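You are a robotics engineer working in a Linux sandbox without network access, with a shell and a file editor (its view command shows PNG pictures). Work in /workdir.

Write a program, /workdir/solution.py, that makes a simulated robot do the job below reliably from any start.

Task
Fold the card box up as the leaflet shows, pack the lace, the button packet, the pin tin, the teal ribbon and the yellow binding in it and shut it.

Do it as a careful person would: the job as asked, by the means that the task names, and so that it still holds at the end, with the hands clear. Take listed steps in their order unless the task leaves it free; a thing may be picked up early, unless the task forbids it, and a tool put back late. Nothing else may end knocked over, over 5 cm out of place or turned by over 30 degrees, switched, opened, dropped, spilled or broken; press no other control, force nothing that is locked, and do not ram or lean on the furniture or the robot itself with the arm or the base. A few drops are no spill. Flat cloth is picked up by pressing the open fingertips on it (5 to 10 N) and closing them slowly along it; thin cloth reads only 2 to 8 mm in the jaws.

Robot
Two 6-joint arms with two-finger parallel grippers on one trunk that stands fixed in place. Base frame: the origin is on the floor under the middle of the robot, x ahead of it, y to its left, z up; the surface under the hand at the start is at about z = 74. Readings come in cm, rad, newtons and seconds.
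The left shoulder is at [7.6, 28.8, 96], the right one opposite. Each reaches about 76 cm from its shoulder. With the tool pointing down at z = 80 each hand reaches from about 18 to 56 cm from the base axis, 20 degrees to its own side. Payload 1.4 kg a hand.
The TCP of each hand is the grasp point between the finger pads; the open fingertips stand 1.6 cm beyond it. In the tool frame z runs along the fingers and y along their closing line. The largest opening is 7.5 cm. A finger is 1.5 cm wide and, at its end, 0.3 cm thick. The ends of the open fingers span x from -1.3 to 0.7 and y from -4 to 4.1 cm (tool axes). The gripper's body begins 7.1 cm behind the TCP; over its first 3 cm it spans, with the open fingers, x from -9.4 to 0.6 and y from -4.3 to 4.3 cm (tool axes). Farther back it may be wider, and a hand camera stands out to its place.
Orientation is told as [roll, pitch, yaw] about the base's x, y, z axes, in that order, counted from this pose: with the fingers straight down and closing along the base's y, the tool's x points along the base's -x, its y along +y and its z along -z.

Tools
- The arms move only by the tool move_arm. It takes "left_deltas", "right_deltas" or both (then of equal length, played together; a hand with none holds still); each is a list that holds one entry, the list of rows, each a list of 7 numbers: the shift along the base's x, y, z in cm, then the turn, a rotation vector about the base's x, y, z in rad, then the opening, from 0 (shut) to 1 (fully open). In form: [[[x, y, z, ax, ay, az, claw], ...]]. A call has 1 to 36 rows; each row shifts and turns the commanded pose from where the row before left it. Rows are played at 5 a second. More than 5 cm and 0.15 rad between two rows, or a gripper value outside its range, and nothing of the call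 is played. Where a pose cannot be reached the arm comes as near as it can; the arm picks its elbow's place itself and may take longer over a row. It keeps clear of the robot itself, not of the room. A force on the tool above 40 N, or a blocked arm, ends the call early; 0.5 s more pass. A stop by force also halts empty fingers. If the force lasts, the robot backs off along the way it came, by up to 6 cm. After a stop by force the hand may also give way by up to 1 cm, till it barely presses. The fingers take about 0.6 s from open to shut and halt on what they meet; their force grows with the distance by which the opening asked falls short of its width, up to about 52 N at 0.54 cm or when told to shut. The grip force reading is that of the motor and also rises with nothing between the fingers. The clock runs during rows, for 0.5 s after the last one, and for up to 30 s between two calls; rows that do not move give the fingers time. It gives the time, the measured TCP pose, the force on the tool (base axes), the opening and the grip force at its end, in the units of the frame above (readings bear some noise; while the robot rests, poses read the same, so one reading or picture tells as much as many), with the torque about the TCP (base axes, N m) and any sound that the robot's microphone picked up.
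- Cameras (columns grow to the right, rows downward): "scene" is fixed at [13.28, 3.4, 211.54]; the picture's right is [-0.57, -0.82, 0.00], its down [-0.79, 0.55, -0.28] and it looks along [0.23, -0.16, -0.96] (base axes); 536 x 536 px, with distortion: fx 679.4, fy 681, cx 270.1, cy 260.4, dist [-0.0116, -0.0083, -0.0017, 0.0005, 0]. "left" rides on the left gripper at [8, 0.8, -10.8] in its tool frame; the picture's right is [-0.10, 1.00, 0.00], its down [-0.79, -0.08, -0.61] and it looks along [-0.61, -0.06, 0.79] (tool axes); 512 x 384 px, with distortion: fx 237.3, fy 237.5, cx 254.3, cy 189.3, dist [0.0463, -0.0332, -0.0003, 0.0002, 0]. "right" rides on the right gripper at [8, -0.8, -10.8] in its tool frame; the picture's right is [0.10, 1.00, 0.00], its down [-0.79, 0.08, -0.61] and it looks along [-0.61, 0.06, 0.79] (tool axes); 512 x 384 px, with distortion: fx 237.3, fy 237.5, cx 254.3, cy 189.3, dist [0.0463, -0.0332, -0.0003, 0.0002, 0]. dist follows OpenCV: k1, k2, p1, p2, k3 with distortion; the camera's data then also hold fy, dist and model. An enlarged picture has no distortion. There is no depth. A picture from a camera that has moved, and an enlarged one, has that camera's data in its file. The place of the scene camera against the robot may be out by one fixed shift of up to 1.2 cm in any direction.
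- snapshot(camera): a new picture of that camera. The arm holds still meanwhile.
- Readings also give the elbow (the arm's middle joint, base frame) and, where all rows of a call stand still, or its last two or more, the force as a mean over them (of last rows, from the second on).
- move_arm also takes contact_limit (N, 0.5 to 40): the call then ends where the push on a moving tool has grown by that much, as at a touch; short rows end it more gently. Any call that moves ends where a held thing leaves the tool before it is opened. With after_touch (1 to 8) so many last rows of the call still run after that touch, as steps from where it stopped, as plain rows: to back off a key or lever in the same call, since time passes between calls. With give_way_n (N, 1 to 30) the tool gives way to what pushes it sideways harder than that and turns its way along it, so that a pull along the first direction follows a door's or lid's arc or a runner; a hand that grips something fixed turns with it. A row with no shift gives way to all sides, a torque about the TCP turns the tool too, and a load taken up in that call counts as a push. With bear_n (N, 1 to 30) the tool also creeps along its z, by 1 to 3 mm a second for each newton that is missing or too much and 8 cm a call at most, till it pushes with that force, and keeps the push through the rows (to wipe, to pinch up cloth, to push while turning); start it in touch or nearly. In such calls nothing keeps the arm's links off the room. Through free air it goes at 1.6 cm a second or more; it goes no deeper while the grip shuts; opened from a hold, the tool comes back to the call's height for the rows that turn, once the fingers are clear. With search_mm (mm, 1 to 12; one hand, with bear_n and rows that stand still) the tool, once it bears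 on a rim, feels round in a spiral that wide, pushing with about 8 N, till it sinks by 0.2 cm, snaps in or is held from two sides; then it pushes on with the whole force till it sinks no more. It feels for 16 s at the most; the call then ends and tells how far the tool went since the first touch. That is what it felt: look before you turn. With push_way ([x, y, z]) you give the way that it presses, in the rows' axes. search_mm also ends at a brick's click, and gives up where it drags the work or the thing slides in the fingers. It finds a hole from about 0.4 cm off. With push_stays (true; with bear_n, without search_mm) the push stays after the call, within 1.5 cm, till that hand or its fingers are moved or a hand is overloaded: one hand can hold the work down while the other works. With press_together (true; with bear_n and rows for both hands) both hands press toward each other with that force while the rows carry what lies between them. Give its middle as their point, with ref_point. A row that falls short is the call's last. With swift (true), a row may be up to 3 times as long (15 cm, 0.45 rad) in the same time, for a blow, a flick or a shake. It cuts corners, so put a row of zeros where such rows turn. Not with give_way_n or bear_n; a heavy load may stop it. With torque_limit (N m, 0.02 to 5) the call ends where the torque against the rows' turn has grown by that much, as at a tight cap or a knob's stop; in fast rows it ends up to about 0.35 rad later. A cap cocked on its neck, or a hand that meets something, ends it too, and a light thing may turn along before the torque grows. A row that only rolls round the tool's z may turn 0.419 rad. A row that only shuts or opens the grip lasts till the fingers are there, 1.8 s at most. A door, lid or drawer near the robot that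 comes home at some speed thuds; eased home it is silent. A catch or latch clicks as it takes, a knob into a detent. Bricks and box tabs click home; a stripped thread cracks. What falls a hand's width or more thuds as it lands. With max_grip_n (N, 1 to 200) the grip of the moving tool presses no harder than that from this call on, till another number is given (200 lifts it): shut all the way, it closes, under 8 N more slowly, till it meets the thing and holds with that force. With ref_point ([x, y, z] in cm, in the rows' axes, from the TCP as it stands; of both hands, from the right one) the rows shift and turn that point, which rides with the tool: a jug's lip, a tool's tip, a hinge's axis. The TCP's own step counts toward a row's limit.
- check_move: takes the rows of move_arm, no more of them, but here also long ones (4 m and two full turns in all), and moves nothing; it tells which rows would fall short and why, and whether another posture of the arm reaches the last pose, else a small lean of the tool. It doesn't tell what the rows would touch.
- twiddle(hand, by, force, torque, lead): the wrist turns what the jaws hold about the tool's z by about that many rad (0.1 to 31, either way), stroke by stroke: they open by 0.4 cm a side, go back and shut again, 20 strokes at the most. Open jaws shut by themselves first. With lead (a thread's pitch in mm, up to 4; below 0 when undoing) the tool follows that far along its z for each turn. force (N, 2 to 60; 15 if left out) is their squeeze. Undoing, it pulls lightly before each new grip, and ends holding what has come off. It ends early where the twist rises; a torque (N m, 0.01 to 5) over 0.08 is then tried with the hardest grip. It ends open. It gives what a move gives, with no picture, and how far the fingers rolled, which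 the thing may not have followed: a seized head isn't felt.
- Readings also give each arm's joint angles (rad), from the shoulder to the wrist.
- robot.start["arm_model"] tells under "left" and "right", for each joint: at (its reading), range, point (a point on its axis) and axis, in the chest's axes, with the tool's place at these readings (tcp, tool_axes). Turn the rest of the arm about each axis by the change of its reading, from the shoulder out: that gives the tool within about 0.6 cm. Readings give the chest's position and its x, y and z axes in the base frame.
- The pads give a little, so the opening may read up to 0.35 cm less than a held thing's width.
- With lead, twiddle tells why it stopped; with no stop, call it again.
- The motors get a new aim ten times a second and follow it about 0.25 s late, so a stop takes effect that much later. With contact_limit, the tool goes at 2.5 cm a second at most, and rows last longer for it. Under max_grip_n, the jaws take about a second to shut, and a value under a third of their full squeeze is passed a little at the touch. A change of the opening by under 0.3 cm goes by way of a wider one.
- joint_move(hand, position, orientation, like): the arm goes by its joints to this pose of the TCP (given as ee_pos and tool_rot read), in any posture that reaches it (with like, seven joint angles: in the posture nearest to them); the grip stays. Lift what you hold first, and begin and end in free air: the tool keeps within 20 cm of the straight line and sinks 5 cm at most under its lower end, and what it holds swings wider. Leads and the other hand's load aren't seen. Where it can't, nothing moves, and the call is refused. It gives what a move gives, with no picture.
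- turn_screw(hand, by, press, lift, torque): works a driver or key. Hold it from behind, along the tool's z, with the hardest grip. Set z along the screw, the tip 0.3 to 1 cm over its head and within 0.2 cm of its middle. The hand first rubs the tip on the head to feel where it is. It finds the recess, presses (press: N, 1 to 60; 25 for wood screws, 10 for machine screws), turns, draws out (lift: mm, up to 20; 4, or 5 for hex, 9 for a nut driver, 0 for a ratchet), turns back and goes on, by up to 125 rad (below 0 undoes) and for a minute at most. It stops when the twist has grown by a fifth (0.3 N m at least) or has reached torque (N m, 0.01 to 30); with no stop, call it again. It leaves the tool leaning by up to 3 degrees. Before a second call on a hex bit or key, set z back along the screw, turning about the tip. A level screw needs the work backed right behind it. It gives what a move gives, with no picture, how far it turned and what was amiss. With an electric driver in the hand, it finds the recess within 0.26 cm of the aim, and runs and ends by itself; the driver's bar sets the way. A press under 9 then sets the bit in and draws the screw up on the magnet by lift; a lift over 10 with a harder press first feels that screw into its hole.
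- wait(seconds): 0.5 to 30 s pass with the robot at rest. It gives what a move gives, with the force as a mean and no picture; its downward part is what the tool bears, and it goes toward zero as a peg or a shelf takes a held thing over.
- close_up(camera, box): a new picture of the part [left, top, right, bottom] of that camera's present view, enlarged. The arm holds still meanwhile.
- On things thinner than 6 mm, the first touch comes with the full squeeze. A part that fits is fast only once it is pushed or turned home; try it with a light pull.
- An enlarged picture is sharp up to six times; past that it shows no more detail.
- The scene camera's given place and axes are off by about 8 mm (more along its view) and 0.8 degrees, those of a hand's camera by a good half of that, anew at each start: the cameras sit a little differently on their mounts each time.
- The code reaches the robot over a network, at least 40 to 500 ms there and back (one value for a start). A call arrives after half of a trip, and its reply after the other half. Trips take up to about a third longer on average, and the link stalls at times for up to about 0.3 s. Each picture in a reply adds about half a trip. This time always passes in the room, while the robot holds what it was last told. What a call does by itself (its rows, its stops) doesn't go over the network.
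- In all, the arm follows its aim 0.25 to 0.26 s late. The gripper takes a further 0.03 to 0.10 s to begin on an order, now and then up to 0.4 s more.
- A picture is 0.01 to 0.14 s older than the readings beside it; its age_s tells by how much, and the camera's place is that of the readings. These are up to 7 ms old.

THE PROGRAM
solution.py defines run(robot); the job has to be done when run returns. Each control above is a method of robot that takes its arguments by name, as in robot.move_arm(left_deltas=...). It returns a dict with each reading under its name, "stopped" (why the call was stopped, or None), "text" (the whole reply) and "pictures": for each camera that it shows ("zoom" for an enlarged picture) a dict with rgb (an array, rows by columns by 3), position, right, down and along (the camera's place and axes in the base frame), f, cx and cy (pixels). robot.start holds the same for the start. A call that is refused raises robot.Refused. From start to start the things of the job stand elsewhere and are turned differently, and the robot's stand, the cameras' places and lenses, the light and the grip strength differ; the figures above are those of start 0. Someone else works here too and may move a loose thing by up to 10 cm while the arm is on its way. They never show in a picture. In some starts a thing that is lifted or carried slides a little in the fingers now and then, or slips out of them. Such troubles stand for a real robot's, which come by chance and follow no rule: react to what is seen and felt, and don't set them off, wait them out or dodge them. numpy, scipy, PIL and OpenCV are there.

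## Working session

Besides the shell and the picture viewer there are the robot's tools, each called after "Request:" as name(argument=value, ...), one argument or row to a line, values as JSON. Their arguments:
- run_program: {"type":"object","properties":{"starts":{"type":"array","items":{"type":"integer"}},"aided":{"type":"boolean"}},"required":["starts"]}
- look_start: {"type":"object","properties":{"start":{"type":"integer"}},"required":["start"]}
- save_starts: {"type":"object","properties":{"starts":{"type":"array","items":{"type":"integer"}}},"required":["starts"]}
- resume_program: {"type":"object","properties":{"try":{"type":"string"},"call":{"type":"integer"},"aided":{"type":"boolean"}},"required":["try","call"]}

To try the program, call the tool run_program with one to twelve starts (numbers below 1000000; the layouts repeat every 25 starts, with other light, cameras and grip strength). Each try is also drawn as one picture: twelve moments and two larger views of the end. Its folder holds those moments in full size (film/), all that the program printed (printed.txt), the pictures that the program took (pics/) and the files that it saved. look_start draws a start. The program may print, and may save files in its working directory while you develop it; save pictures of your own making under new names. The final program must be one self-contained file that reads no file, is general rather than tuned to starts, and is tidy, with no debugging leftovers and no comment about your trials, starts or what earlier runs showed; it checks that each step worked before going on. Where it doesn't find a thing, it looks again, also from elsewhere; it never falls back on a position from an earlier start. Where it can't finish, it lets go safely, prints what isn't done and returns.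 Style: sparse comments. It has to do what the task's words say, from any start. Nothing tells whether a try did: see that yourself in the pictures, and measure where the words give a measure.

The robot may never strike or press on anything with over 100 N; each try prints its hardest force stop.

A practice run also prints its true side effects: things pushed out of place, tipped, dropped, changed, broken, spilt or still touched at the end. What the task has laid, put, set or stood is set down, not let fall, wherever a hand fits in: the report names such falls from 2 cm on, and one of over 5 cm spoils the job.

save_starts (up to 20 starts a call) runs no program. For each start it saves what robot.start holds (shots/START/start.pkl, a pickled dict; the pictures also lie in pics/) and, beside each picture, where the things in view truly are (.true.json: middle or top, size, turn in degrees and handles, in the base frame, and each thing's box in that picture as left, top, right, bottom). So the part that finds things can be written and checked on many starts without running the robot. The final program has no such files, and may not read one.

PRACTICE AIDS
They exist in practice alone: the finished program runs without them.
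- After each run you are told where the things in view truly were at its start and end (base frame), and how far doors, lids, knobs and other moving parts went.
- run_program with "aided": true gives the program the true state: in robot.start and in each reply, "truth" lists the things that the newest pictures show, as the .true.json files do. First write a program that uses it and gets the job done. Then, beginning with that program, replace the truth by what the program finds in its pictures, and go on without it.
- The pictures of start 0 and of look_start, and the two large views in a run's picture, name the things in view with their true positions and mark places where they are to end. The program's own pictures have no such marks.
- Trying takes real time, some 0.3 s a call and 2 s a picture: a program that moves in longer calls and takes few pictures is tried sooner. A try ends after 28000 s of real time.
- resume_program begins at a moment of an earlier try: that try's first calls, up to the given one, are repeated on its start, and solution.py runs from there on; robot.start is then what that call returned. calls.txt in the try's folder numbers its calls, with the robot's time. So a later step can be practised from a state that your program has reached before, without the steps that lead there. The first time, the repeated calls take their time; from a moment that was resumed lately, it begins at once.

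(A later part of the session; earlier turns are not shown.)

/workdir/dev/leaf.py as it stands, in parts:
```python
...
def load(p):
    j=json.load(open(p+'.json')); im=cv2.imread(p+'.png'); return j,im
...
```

```bash
cd /workdir; for s in 21 49; do grep -v "^  cal\|touch\|stirred\|adrift\|look\|sighted\|^slid" runs/112_start$s/log.txt | cut -c1-110 | awk '/== calibrated/{exit} {print}' | uniq; done; python3 - <<'E'
import pickle,glob,re,numpy as np
np.set_printoptions(precision=1,suppress=True)
for s in (21,49):
  for f in sorted(glob.glob('/workdir/runs/112_start%d/state*.pkl'%s),key=lambda f:int(re.findall(r'\d+',f)[-1]))[:12 if s==21 else 4]:
    S=pickle.load(open(f,'rb'))
    print(f.split('/')[-1],'edge %.1f'%S['edge'],S['box']['origin'][:2],'%.0f'%S['box']['yaw'],' '.join('%s%s'%(k[:4],v[0][:2]) for k,v in S['items'].items()))
E
```

```text
== found | call 35 t56 cpu7 (47.0 -6.2 9) 
  picked teal ribbon 4.89 of 5.0, level -0.12
== cleared teal ribbon | call 64 t94 cpu9 (47.1 -6.2 9) 
NOTE ["right hand out of reach, approached as far as the arm can: row 8 (row 8: the arm would meet the robot's
NOTE ["right hand out of reach, approached as far as the arm can: row 3 (row 3: the arm would meet the robot's
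TROUBLE the right hand cannot get where it is needed
NOTE ["right hand out of reach, approached as far as the arm can: row 8 (row 8: the arm would meet the robot's
NOTE ["right hand out of reach, approached as far as the arm can: row 3 (row 3: the arm would meet the robot's
TROUBLE the right hand cannot get where it is needed
NOTE ["right hand out of reach, approached as far as the arm can: row 8 (row 8: the arm would meet the robot's
NOTE ["right hand out of reach, approached as far as the arm can: row 3 (row 3: the arm would meet the robot's
TROUBLE the right hand cannot get where it is needed
== slid | call 152 t223 cpu30 (41.1 -7.9 3) 
== cleared yellow binding | call 164 t246 cpu32 (41.1 -7.9 3) 
  picked button packet 5.38 of 5.5, level 0.05
== cleared button packet | call 195 t287 cpu34 (41.1 -7.9 3) 
== cleared yellow binding | call 207 t306 cpu35 (41.1 -7.9 3) 
== cleared yellow binding | call 219 t324 cpu37 (41.1 -7.9 3) 
== cleared yellow binding | call 231 t343 cpu39 (41.1 -8.0 3) 
== cleared yellow binding | call 243 t362 cpu41 (41.0 -7.9 3) 
== cleared yellow binding | call 255 t381 cpu42 (41.1 -7.9 3) 
== cleared yellow binding | call 267 t400 cpu44 (41.1 -7.9 3) 
  picked yellow binding 4.89 of 5.0, level -0.03
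== cleared yellow binding | call 299 t444 cpu46 (41.0 -8.0 3) 
== slid | call 321 t481 cpu52 (40.6 -8.0 2) 
== slid | call 343 t522 cpu59 (40.3 -8.0 1) 
== found | call 29 t53 cpu7 (44.4 -12.4 -6) 
  picked lace 4.99 of 5.0, level -0.17
== cleared lace | call 57 t97 cpu8 (44.4 -12.4 -6) 
  picked button packet 0.00 of 4.0, level -0.19
== cleared button packet | call 79 t137 cpu11 (44.4 -12.4 -6) 
NOTE ["right hand out of reach, approached as far as the arm can: row 5 (row 5: the arm would meet the robot's
NOTE ["right hand out of reach, approached as far as the arm can: row 3 (row 3: the arm would meet the robot's
TROUBLE the right hand cannot get where it is needed
== slid | call 118 t206 cpu20 (39.4 -7.9 -0) 
state35.pkl edge 27.5 [47.  -6.2] 9 butt[58.9 30.5] pin [ 69.2 -30.8] teal[ 38.7 -32.7] yell[ 22.5 -25.7] lace[53.5 44.9]
state64.pkl edge 27.5 [47.1 -6.2] 9 butt[58.9 30.5] pin [ 69.2 -30.8] teal[ 38.1 -32.6] yell[ 22.5 -25.7] lace[53.5 44.9]
state152.pkl edge 27.5 [41.1 -7.9] 3 butt[58.9 30.4] pin [ 69.1 -30.5] teal[ 36.4 -40.4] yell[ 19.2 -24.4] lace[53.5 44.7]
state164.pkl edge 27.5 [41.1 -7.9] 3 butt[58.2 30.5] pin [ 69.2 -31.1] teal[ 36.1 -40.7] yell[ 15.4 -24.6] lace[53.6 44.5]
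state195.pkl edge 27.5 [41.1 -7.9] 3 butt[59.7 30.6] pin [ 69.1 -30.9] teal[ 36.1 -40.7] yell[ 27.9 -24.9] lace[53.6 44.5]
state207.pkl edge 27.5 [41.1 -7.9] 3 butt[44.1 47.6] pin [ 68.9 -30.9] teal[ 36.1 -40.5] yell[ 15.4 -24.6] lace[53.8 44.5]
state219.pkl edge 27.5 [41.1 -7.9] 3 butt[44.1 47.6] pin [ 69.  -30.7] teal[ 36.1 -40.7] yell[ 15.3 -24.7] lace[53.8 44.5]
state231.pkl edge 27.5 [41.1 -8. ] 3 butt[44.1 47.6] pin [ 69.  -30.9] teal[ 36.2 -40.5] yell[ 15.4 -24.6] lace[53.6 44.5]
state243.pkl edge 27.5 [41.  -7.9] 3 butt[44.1 47.6] pin [ 69.  -30.9] teal[ 36.1 -40.7] yell[ 15.3 -25. ] lace[53.7 44.5]
state255.pkl edge 27.5 [41.1 -7.9] 3 butt[44.2 47.4] pin [ 68.8 -30.9] teal[ 36.2 -40.5] yell[ 15.5 -24.6] lace[53.6 44.5]
state267.pkl edge 27.5 [41.1 -7.9] 3 butt[44.1 47.6] pin [ 68.8 -30.9] teal[ 36.1 -40.7] yell[ 15.4 -24.6] lace[53.6 44.5]
state299.pkl edge 27.5 [41. -8.] 3 butt[44.1 47.6] pin [ 69.4 -30.9] teal[ 36.2 -40.5] yell[ 28.1 -25.4] lace[53.7 44.5]
state29.pkl edge 22.5 [ 44.4 -12.4] -6 lace[36.1 29.5] butt[48.  26.8] pin [ 57.  -33.8] teal[ 17.8 -29.6] yell[ 34.7 -37.6]
state57.pkl edge 22.5 [ 44.4 -12.4] -6 lace[36.  29.3] butt[48.  26.8] pin [ 57.  -33.8] teal[ 17.8 -29.6] yell[ 34.7 -37.6]
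state79.pkl edge 22.5 [ 44.4 -12.4] -6 lace[36.2 36.1] butt[47.7 26.2] pin [ 56.9 -33.9] teal[ 22.6 -29.4] yell[ 34.6 -37.8]
state118.pkl edge 22.5 [39.4 -7.9] -0 lace[36.1 36. ] butt[55.7 26.9] pin [ 57.  -33.8] teal[ 17.  -29.5] yell[ 34.2 -37.6]
```

```bash
cd /workdir; wc -l src/*; cat src/a_arm.py
```

```text
   414 src/a_arm.py
   108 src/b_box.py
   346 src/c_see.py
   168 src/c_work.py
   470 src/d_fold.py
   194 src/e_lid.py
   227 src/f_pack.py
   140 src/g_job.py
   101 src/z_dev.py
  2168 total
import collections
import contextlib
import copy
import itertools
import re

import cv2
import numpy as np
from scipy.spatial.transform import Rotation

X, Y, Z = np.eye(3)
DOWN = np.diag([-1.0, 1.0, -1.0])
OPEN = 7.5
JOINT_STIFFNESS = np.array([8000.0, 8000, 8000, 1000, 1000, 1000])  # N cm per rad
rad, deg, norm = np.radians, np.degrees, np.linalg.norm


class Trouble(Exception):
    pass


def vec(*a):
    return np.array(a, float)


def unit(v):
    return np.asarray(v, float) / norm(v)


def sin(a):
    return np.sin(rad(a))


def cos(a):
    return np.cos(rad(a))


def wrap(a, period=360):
    return (a + period / 2) % period - period / 2


def rot(v):
    return cv2.Rodrigues(np.asarray(v, float))[0]


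def turn(axis, angle):
    return rot(np.asarray(axis, float) * rad(angle))


def rotvec(R):
    return Rotation.from_matrix(R).as_rotvec()


def heading(a):
    return cos(a) * X + sin(a) * Y


def bearing(v):
    return deg(np.arctan2(v[1], v[0]))


def attitude(camera, toward=0.0, lean=0.0):
    """Fingers down, the camera on the side `camera`, the wrist then leaned over to the side `toward`."""
    return turn(np.cross(Z, heading(toward)), lean) @ turn(Z, camera - 180) @ DOWN


class Pose:
    """TCP place, tool axes and the opening in cm."""

    def __init__(self, p, R, w=0.0):
        self.p, self.R, self.w = np.asarray(p, float), R, w

    @classmethod
    def placing(cls, point, at, R, w=0.0):
        return cls(at - R @ point, R, w)

    def at(self, point):
        return self.p + np.asarray(point, float) @ self.R.T

    def shifted(self, d):
        return Pose(self.p + d, self.R, self.w)

    def opened(self, w):
        return Pose(self.p, self.R, w)

    def toward(self, other, t):
        return Pose(self.p + t * (other.p - self.p), rot(t * rotvec(other.R @ self.R.T)) @ self.R,
                    self.w + t * (other.w - self.w))


def finger_points(w, depths=(0.0, 1.5, 3.0)):
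    """Corners of both fingers' cross sections at these distances from their ends, in the tool frame."""
    return np.array([(x, s * (w / 2 + y), 1.6 - d) for d in depths for s in (-1, 1)
                     for x in (0.6, -0.5 - d) for y in (0, 0.3 + 0.34 * d)])


def finger_section(R, height, w=0.0):
    """The fingers' level cross section this high above their ends, as offsets from the TCP."""
    low, high = finger_points(w, [0]) @ R.T, finger_points(w, [1]) @ R.T
    return low + (high - low) * ((1.6 * R[2, 2] + height - low[:, 2]) / (high - low)[:, 2])[:, None]


def hand_bulk(pose):
    """Spheres round the hand: centres and radii."""
    y = pose.w / 2
    half = [(0, y, 0.5, 1), (-1.6, y, -3.1, 1.2), (-3.9, y, -3.7, 1), (-5, 2.4, -10.1, 1.7), (-8.3, 2.4, -7.3, 1.7), (-1.1, 2.6, -7.9, 1.7)]
    balls = np.array(half + [(x, -y, z, r) for x, y, z, r in half] +
                     [(-4.6, 0, -8, 3), (-8, 0, -10.2, 1.6), (-4.8, 0, -15, 2.7), (0.4, 0, -11.6, 1.6), (4, 0, -12, 1), (8.1, 0, -11.9, 1.8)])
    return pose.at(balls[:, :3]), balls[:, 3]


class Arm:
    def __init__(self, name, start):
        self.name, self.sign = name, 1.0 if name == 'right' else -1.0
        model, chest = start['arm_model'][name], np.array(start['chest position'])
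        self.live = [0, 1, 3, 4, 5, 6]
        self.home, self.limits = np.array(model['at'])[self.live], np.array(model['range'])[self.live]
        self.points = np.array(model['point'])[self.live] + chest
        self.axes = np.array([unit(model['axis'][i]) for i in self.live])
        self.tcp = np.array(model['tcp']) + chest
        self.tool = Rotation.from_matrix(np.array(model['tool_axes']).T).as_matrix()
        tcp, _, pts, _ = self.forward(np.zeros(6))
        self.foot = vec(*pts[0, :2], pts[1, 2])
        self.offset, self.upper = pts[1, 0] - pts[0, 0], pts[2, 2] - pts[1, 2]
        fore = pts[3] - pts[2]
        self.fore, self.crank = norm(fore[::2]), np.arctan2(-fore[0], fore[2])
        self.wrist = pts[4, 2] - pts[3, 2]
        self.hand = vec(tcp[0] - pts[5, 0], 0, abs(tcp[1] - pts[0, 1]))
        self.error = np.zeros(6)  # true joint angles less their readings
        self.holding = self.adrift = False
        self.read(start)
        self.sent = self.reading

    def read(self, reply):
        R = Rotation.from_euler('xyz', reply[self.name + '_tool_rot']).as_matrix() @ DOWN
        self.reading = Pose(reply[self.name + '_ee_pos'], R, reply[self.name + '_gripper_width'])
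        self.q = self.inverse(self.reading)[0]
        self.width = self.reading.w

    def forward(self, q):
        R, t, pts, axes = np.eye(3), np.zeros(3), [], []
        for p, a, d in zip(self.points, self.axes, q - self.home):
            pts.append(R @ p + t)
            axes.append(R @ a)
            S = rot(a * d)
            t, R = t + R @ (p - S @ p), R @ S
        return R @ self.tcp + t, R @ self.tool, np.array(pts), np.array(axes)

    def inverse(self, pose):
        """Joint angles for a pose, and how far (about cm) it is from the arm's limits."""
        z = pose.R[:, 2]
        w = pose.p - pose.R @ self.hand - self.foot
        azimuth = np.arctan2(w[1], w[0])
        out = vec(np.cos(azimuth), np.sin(azimuth), 0)
        pitch = np.arctan2(z @ out, z[2]) % (2 * np.pi)
        r, up = w @ out - self.offset - self.wrist * np.sin(pitch), w[2] - self.wrist * np.cos(pitch)
        d, a, b = np.hypot(r, up), self.upper, self.fore
        bend = np.arccos(np.clip((d * d - a * a - b * b) / (2 * a * b), -1, 1))
        q2, q3 = np.arctan2(r, up) - np.arctan2(b * np.sin(bend), a + b * np.cos(bend)), bend + self.crank
        x0 = np.cos(pitch) * out - np.sin(pitch) * Z
        swing = np.arccos(np.clip(self.sign * (z[1] * out[0] - z[0] * out[1]), -1, 1))
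        roll = self.sign * np.arctan2(-x0 @ pose.R[:, 1], x0 @ pose.R[:, 0])
        q = vec(self.sign * azimuth, q2, q3, pitch - q2 - q3, swing, roll)
        return q, min(a + b - d, self.margin(q))

    def margin(self, q):
        return 20 * np.minimum(q - self.limits[:, 0], self.limits[:, 1] - q).min()

    def body_room(self, pose):
        centres, radii = hand_bulk(pose)
        plate = norm(np.maximum(0, np.abs(centres) - (19, 48, 85)), axis=1)
        shoulder = np.hypot(norm(centres[:, :2] - self.foot[:2], axis=1) - 7.5, np.maximum(0, centres[:, 2] - 103))
        return 0.7 + (np.minimum(plate, shoulder) - radii).min()

    def slack(self, pose):
        """How far (about cm) the pose is from the arm's limits and from the robot's body."""
        q, slack = self.inverse(pose)
        return min(slack, self.margin(q - self.error), self.body_room(pose))

    def ease(self, step):
        """The slack of a step (pose, point, force), and of the order for it."""
        slack = self.slack(step[0])
        if slack > 0 and np.any(step[2]):
            order = self.pushing(*step)
            return min(slack, 0.5 + self.inverse(order)[1], self.body_room(order))
        return slack

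    def posed(self, q, w):
        return Pose(*self.forward(q)[:2], w)

    @property
    def pose(self):
        return self.posed(self.q + self.error, self.width)

    def give(self, pose, force, point):
        """How far the soft joints yield while this point of the tool exerts the force."""
        _, _, pts, axes = self.forward(self.inverse(pose)[0])
        return np.cross(axes, pose.at(point) - pts) @ force / JOINT_STIFFNESS

    def lag(self):
        return self.inverse(self.sent)[0] - self.q

    def felt(self, point):
        """The force that this point of the tool exerts, judged by the joints' lag."""
        p, R, pts, axes = self.forward(self.q)
        root = np.sqrt(JOINT_STIFFNESS)
        return np.linalg.lstsq(np.cross(axes, p + R @ point - pts) / root[:, None], self.lag() * root, rcond=None)[0]

    def order(self, pose, give=0.0):
        """The command that brings the hand to the pose; one too far ahead would count as a blocked arm."""
        q = self.inverse(pose)[0] - self.error
        if np.any(give):
            here, ahead = self.posed(q, 0), self.posed(q + give, 0)
            q = q + give / max(1, np.abs(give).max() / 0.3, norm(ahead.p - here.p) / 10.3,
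                               norm(rotvec(ahead.R @ here.R.T)) / 0.37)
        return self.posed(q, pose.w)

    def step_to(self, order):
        row = [*(order.p - self.sent.p), *rotvec(order.R @ self.sent.R.T), np.clip(order.w / OPEN, 0, 1)]
        self.sent = order
        return [float(a) for a in row]

    def pushing(self, pose, point, force):
        """The order that makes this point of the tool exert the force at the pose."""
        return self.order(pose, self.give(pose, force, point))

    def bulk(self, pose):
        """Spheres round the hand, wrist and forearm."""
        _, _, pts, axes = self.forward(self.inverse(pose)[0])
        centres, radii = hand_bulk(pose)
        out = axes[4] * np.sign(axes[4] @ (pts[4] - pts[3]))
        wrist = [pts[4] + 2.8 * out, pts[4], 0.7 * (pts[4] - 4 * out) + 0.3 * pts[3]]
        return np.vstack([centres, wrist, np.linspace(pts[3], pts[2], 5)]), np.r_[radii, 3.6, 2.7, 3.7, 5.2, 3.9, 3.5, 4.2, 6]

    def shapes(self, eye):
        """Point sets whose hulls cover the arm in a picture taken from the eye."""
        pose, joints = self.pose, self.forward(self.q)[2]
        centres, radii = self.bulk(pose)
        ball = np.array([unit(p) for p in itertools.product((-1, 0, 1), repeat=3) if any(p)])
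        fingers = pose.at(np.vstack([finger_points(pose.w + 0.2, (-0.2, 3, 6.8)), finger_points(pose.w - 0.3, (0, 8.7))]))
        shapes = [fingers[side * (fingers - pose.p) @ pose.R[:, 1] > -0.2] for side in (-1, 1)]
        shapes.append(pose.at(list(itertools.product((-9.6, 0.8), (-4.6, 4.6), (-6.9, -12)))))
        if norm(eye - centres[17]) > 5:
            links = ((centres[17], 2, centres[15], 2), (pose.at((-4.6, 0, -10)), 5, joints[4], 6), (joints[4], 6, joints[3], 6),
                     (joints[3], 5.5, joints[2], 6.5), (joints[2], 6.5, joints[1], 6.5), (joints[1], 7.5, self.foot - 10 * Z, 7.5))
            shapes += [np.vstack([a + r * ball, b + s * ball]) for a, r, b, s in links]
        return shapes

    def sweep(self, steps):
        """The bulk at each step (pose, point, force), both where the hand is and where it is told to be."""
        bulks = [self.bulk(p) for pose, point, force in steps for p in (pose, self.order(pose), self.pushing(pose, point, force))]
        return np.vstack([b[0] for b in bulks]), np.concatenate([b[1] for b in bulks])


def gap(a, b):
    return (norm(a[0][:, None] - b[0], axis=2) - a[1][:, None] - b[1]).min()


class Rig:
    def __init__(self, robot):
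        self.robot, self.reply, self.safe, self.clicks = robot, robot.start, 83.0, 0
        self.left, self.right = self.arms = Arm('left', robot.start), Arm('right', robot.start)

    def other(self, arm):
        return self.left if arm is self.right else self.right

    def note(self, reply):
        self.clicks += sum(line.count('click') for line in reply['text'].splitlines() if line.startswith('heard'))
        if 'left_ee_pos' in reply:
            self.reply = reply
            for arm in self.arms:
                arm.read(reply)
        return reply

    def play(self, paths, step=2.0, swing=0.12, hold=0, snap=False, **options):
        """Plays straight lines through each arm's orders; False if the robot stopped or fell short."""
        rows, last = [], [arm.sent for arm in paths]
        for goals in zip(*paths.values()):
            n = max(1, *(int(np.ceil(max(norm(b.p - a.p) / step, norm(rotvec(b.R @ a.R.T)) / swing))) for a, b in zip(last, goals)))
            rows += [[a.opened(b.w if snap else a.w).toward(b, (k + 1) / n) for a, b in zip(last, goals)] for k in range(n)]
            last = goals
        rows += [last] * hold
        for i in range(0, len(rows), 36):
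            deltas = {arm.name + '_deltas': [[arm.step_to(row[k]) for row in rows[i:i + 36]]] for k, arm in enumerate(paths)}
            reply = self.note(self.robot.move_arm(**deltas, **options))
            if reply['stopped']:
                for arm in self.arms:
                    arm.sent, arm.adrift = arm.reading.opened(arm.sent.w), True
                return False
            if short := re.search(r'as far as the arm can: row (\d+)', reply['text']):
                for arm, order in zip(paths, rows[i + int(short[1]) - 1]):
                    arm.sent, arm.adrift = order, True
                return False
        return True

    def find_aim(self, arm):
        """A call that ended early leaves the robot's aim unknown; in free air, a move to where the hand stands sets it."""
        if arm.adrift and not arm.holding:
            here, read = arm.reading.opened(arm.sent.w), {key: list(map(float, self.reply[arm.name + '_' + key])) for key in ('ee_pos', 'tool_rot', 'joint angles')}
            log('adrift', arm.name, arm.sent.p - here.p, deg(arm.lag()))
            try:
                self.note(self.robot.joint_move(hand=arm.name, position=read['ee_pos'], orientation=read['tool_rot'], like=read['joint angles']))
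            except self.robot.Refused as e:
                log('refused', e)
            arm.sent, arm.adrift = here, False

    def send(self, arm, orders, **options):
        return self.play({arm: orders}, **options)

    def go(self, arm, *poses, **options):
        return self.send(arm, [arm.order(p) for p in poses], **options)

    def route(self, arm, goal, height, margin=1.5):
        """Poses that lead to the goal at the height or above and round the other arm, or None."""
        def above(pose):
            for lean in (0, 8, 16, 24, 0):
                high = Pose(pose.p, turn(np.cross(Z, heading(bearing(arm.foot - pose.p))), lean) @ pose.R, pose.w)
                high = high.shifted(Z * max(0, height - high.at(finger_points(pose.w))[:, 2].min()))
                if high.p[2] < pose.p[2] + 2 or arm.slack(high) > 1:
                    break
            return high

        def leg(a, b):
            return [above(arm.posed(q, goal.w)) for q in np.linspace(a, b, int(np.abs(b - a).max() / 0.15) + 2)[1:]]
        other = self.other(arm)
        taken = other.bulk(other.pose), other.bulk(other.sent)
        here = arm.pose.opened(arm.sent.w)

        def room(pose):
            bulk = arm.bulk(pose)
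            return min(gap(bulk, taken[0]), gap(bulk, taken[1]), arm.slack(pose) + 1)
        need = min(margin, room(here) - 0.2, room(goal) - 0.2)
        qa, qb = arm.inverse(above(here))[0], arm.inverse(above(goal))[0]
        random = np.random.default_rng(0)
        for spread in np.linspace(0, 1, 120):
            via = qa + (qb - qa) * (0.5 + random.choice((-0.5, 0.5), 6) * (spread > 0) * random.random(6) ** 0.5)
            via += spread * random.normal((-0.2, 0, 0, 0, 0, 0), (0.3, 0.3, 0.3, 0.3, 0.2, 0.5))
            way = leg(qa, via) + leg(via, qb)
            if all(room(pose) > need for pose in way[:-1]):
                return [above(here), *way, goal]

    def travel(self, arm, goal, height, room=5.0):
        """Brings the hand to the goal; the other arm makes way unless it holds something."""
        other = self.other(arm)
        if not other.holding and gap(arm.bulk(goal), other.bulk(other.pose)) < room:
            self.park(other)
        for attempt in range(3):
            if arm.adrift:
                self.let_up(arm, 1)
            way = self.route(arm, goal, height, 2.5 + attempt) or self.route(arm, goal, height, 1.2)
            if (way is None or attempt) and not other.holding:
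                self.park(other)
                way = self.route(arm, goal, height, 2.5)
            if way and self.go(arm, *way, step=4.5, swing=0.14, snap=True):
                return
        raise Trouble('the %s hand cannot get where it is needed' % arm.name)

    def park(self, arm):
        goal = Pose(vec(27, -34 * arm.sign, max(94, self.safe + 2)), attitude(180 + 10 * arm.sign), arm.sent.w)
        if way := self.route(arm, goal, self.safe, 2.5) or self.route(arm, goal, self.safe, 1.0):
            self.go(arm, *way, step=4.5, swing=0.14)

    def squeeze(self, arm, force):
        self.send(arm, [arm.sent.opened(0)], max_grip_n=force)
        self.send(arm, [arm.sent], hold=1)

    def settle(self, arm, pose, rounds=2):
        """Takes up the joints' friction, so that the hand truly stands at the pose."""
        for _ in range(rounds):
            if norm(arm.pose.p - pose.p) < 0.15:
                break
            self.send(arm, [arm.order(pose, 0.8 * arm.lag())])

    def descend(self, arm, pose, heights):
        """Comes down over the pose, making up for what the hand trails sideways; gives the pose to aim at from there on."""
        aim = pose
        for height in heights:
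            self.go(arm, aim.shifted(height * Z), step=2.5, snap=True)
            aim = aim.shifted(0.8 * (pose.p - arm.pose.p) * (1, 1, 0))
        return aim

    def touch(self, arm, pose, point, depth=1.8):
        """Lowers the hand until it bears lightly on what lies under the point; gives the pose there."""
        self.go(arm, pose.shifted(0.5 * Z), step=1.0)
        for down in np.arange(0.3, depth, 0.45):
            before = arm.pose.at(point)[2]
            self.go(arm, pose.shifted(-down * Z), step=0.4)
            if before - arm.pose.at(point)[2] < 0.15:
                break
        return arm.pose.opened(pose.w)

    def bear(self, arm, pose, point, force, **options):
        return self.send(arm, [arm.pushing(pose, point, force)], step=0.8, swing=0.05, **options)

    def let_up(self, arm, by=3.0):
        if arm.adrift:
            by = max(by, min(5, self.safe - arm.pose.p[2]))
        here, arm.holding = arm.pose.opened(arm.sent.w), False
        self.go(arm, here.shifted(0.5 * Z), here.shifted(by * Z), step=2.0, swing=0.08)
        self.find_aim(arm)

    def follow(self, arm, steps, gain=0.5, limit=25):
        """Leads the hand through (pose, point, expected force), making up for what it falls behind.
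        False if it is stopped, or has to push harder than the limit."""
        extra = np.zeros(6)
        for pose, point, force in steps:
            give = arm.give(pose, force, point)
            if not self.send(arm, [arm.order(pose, give + extra)], step=1.0, swing=0.06):
                return False
            trace(arm, point)
            if norm(arm.felt(point)) > limit:
                return False
            extra += gain * (arm.lag() - give - extra)
        return True
```

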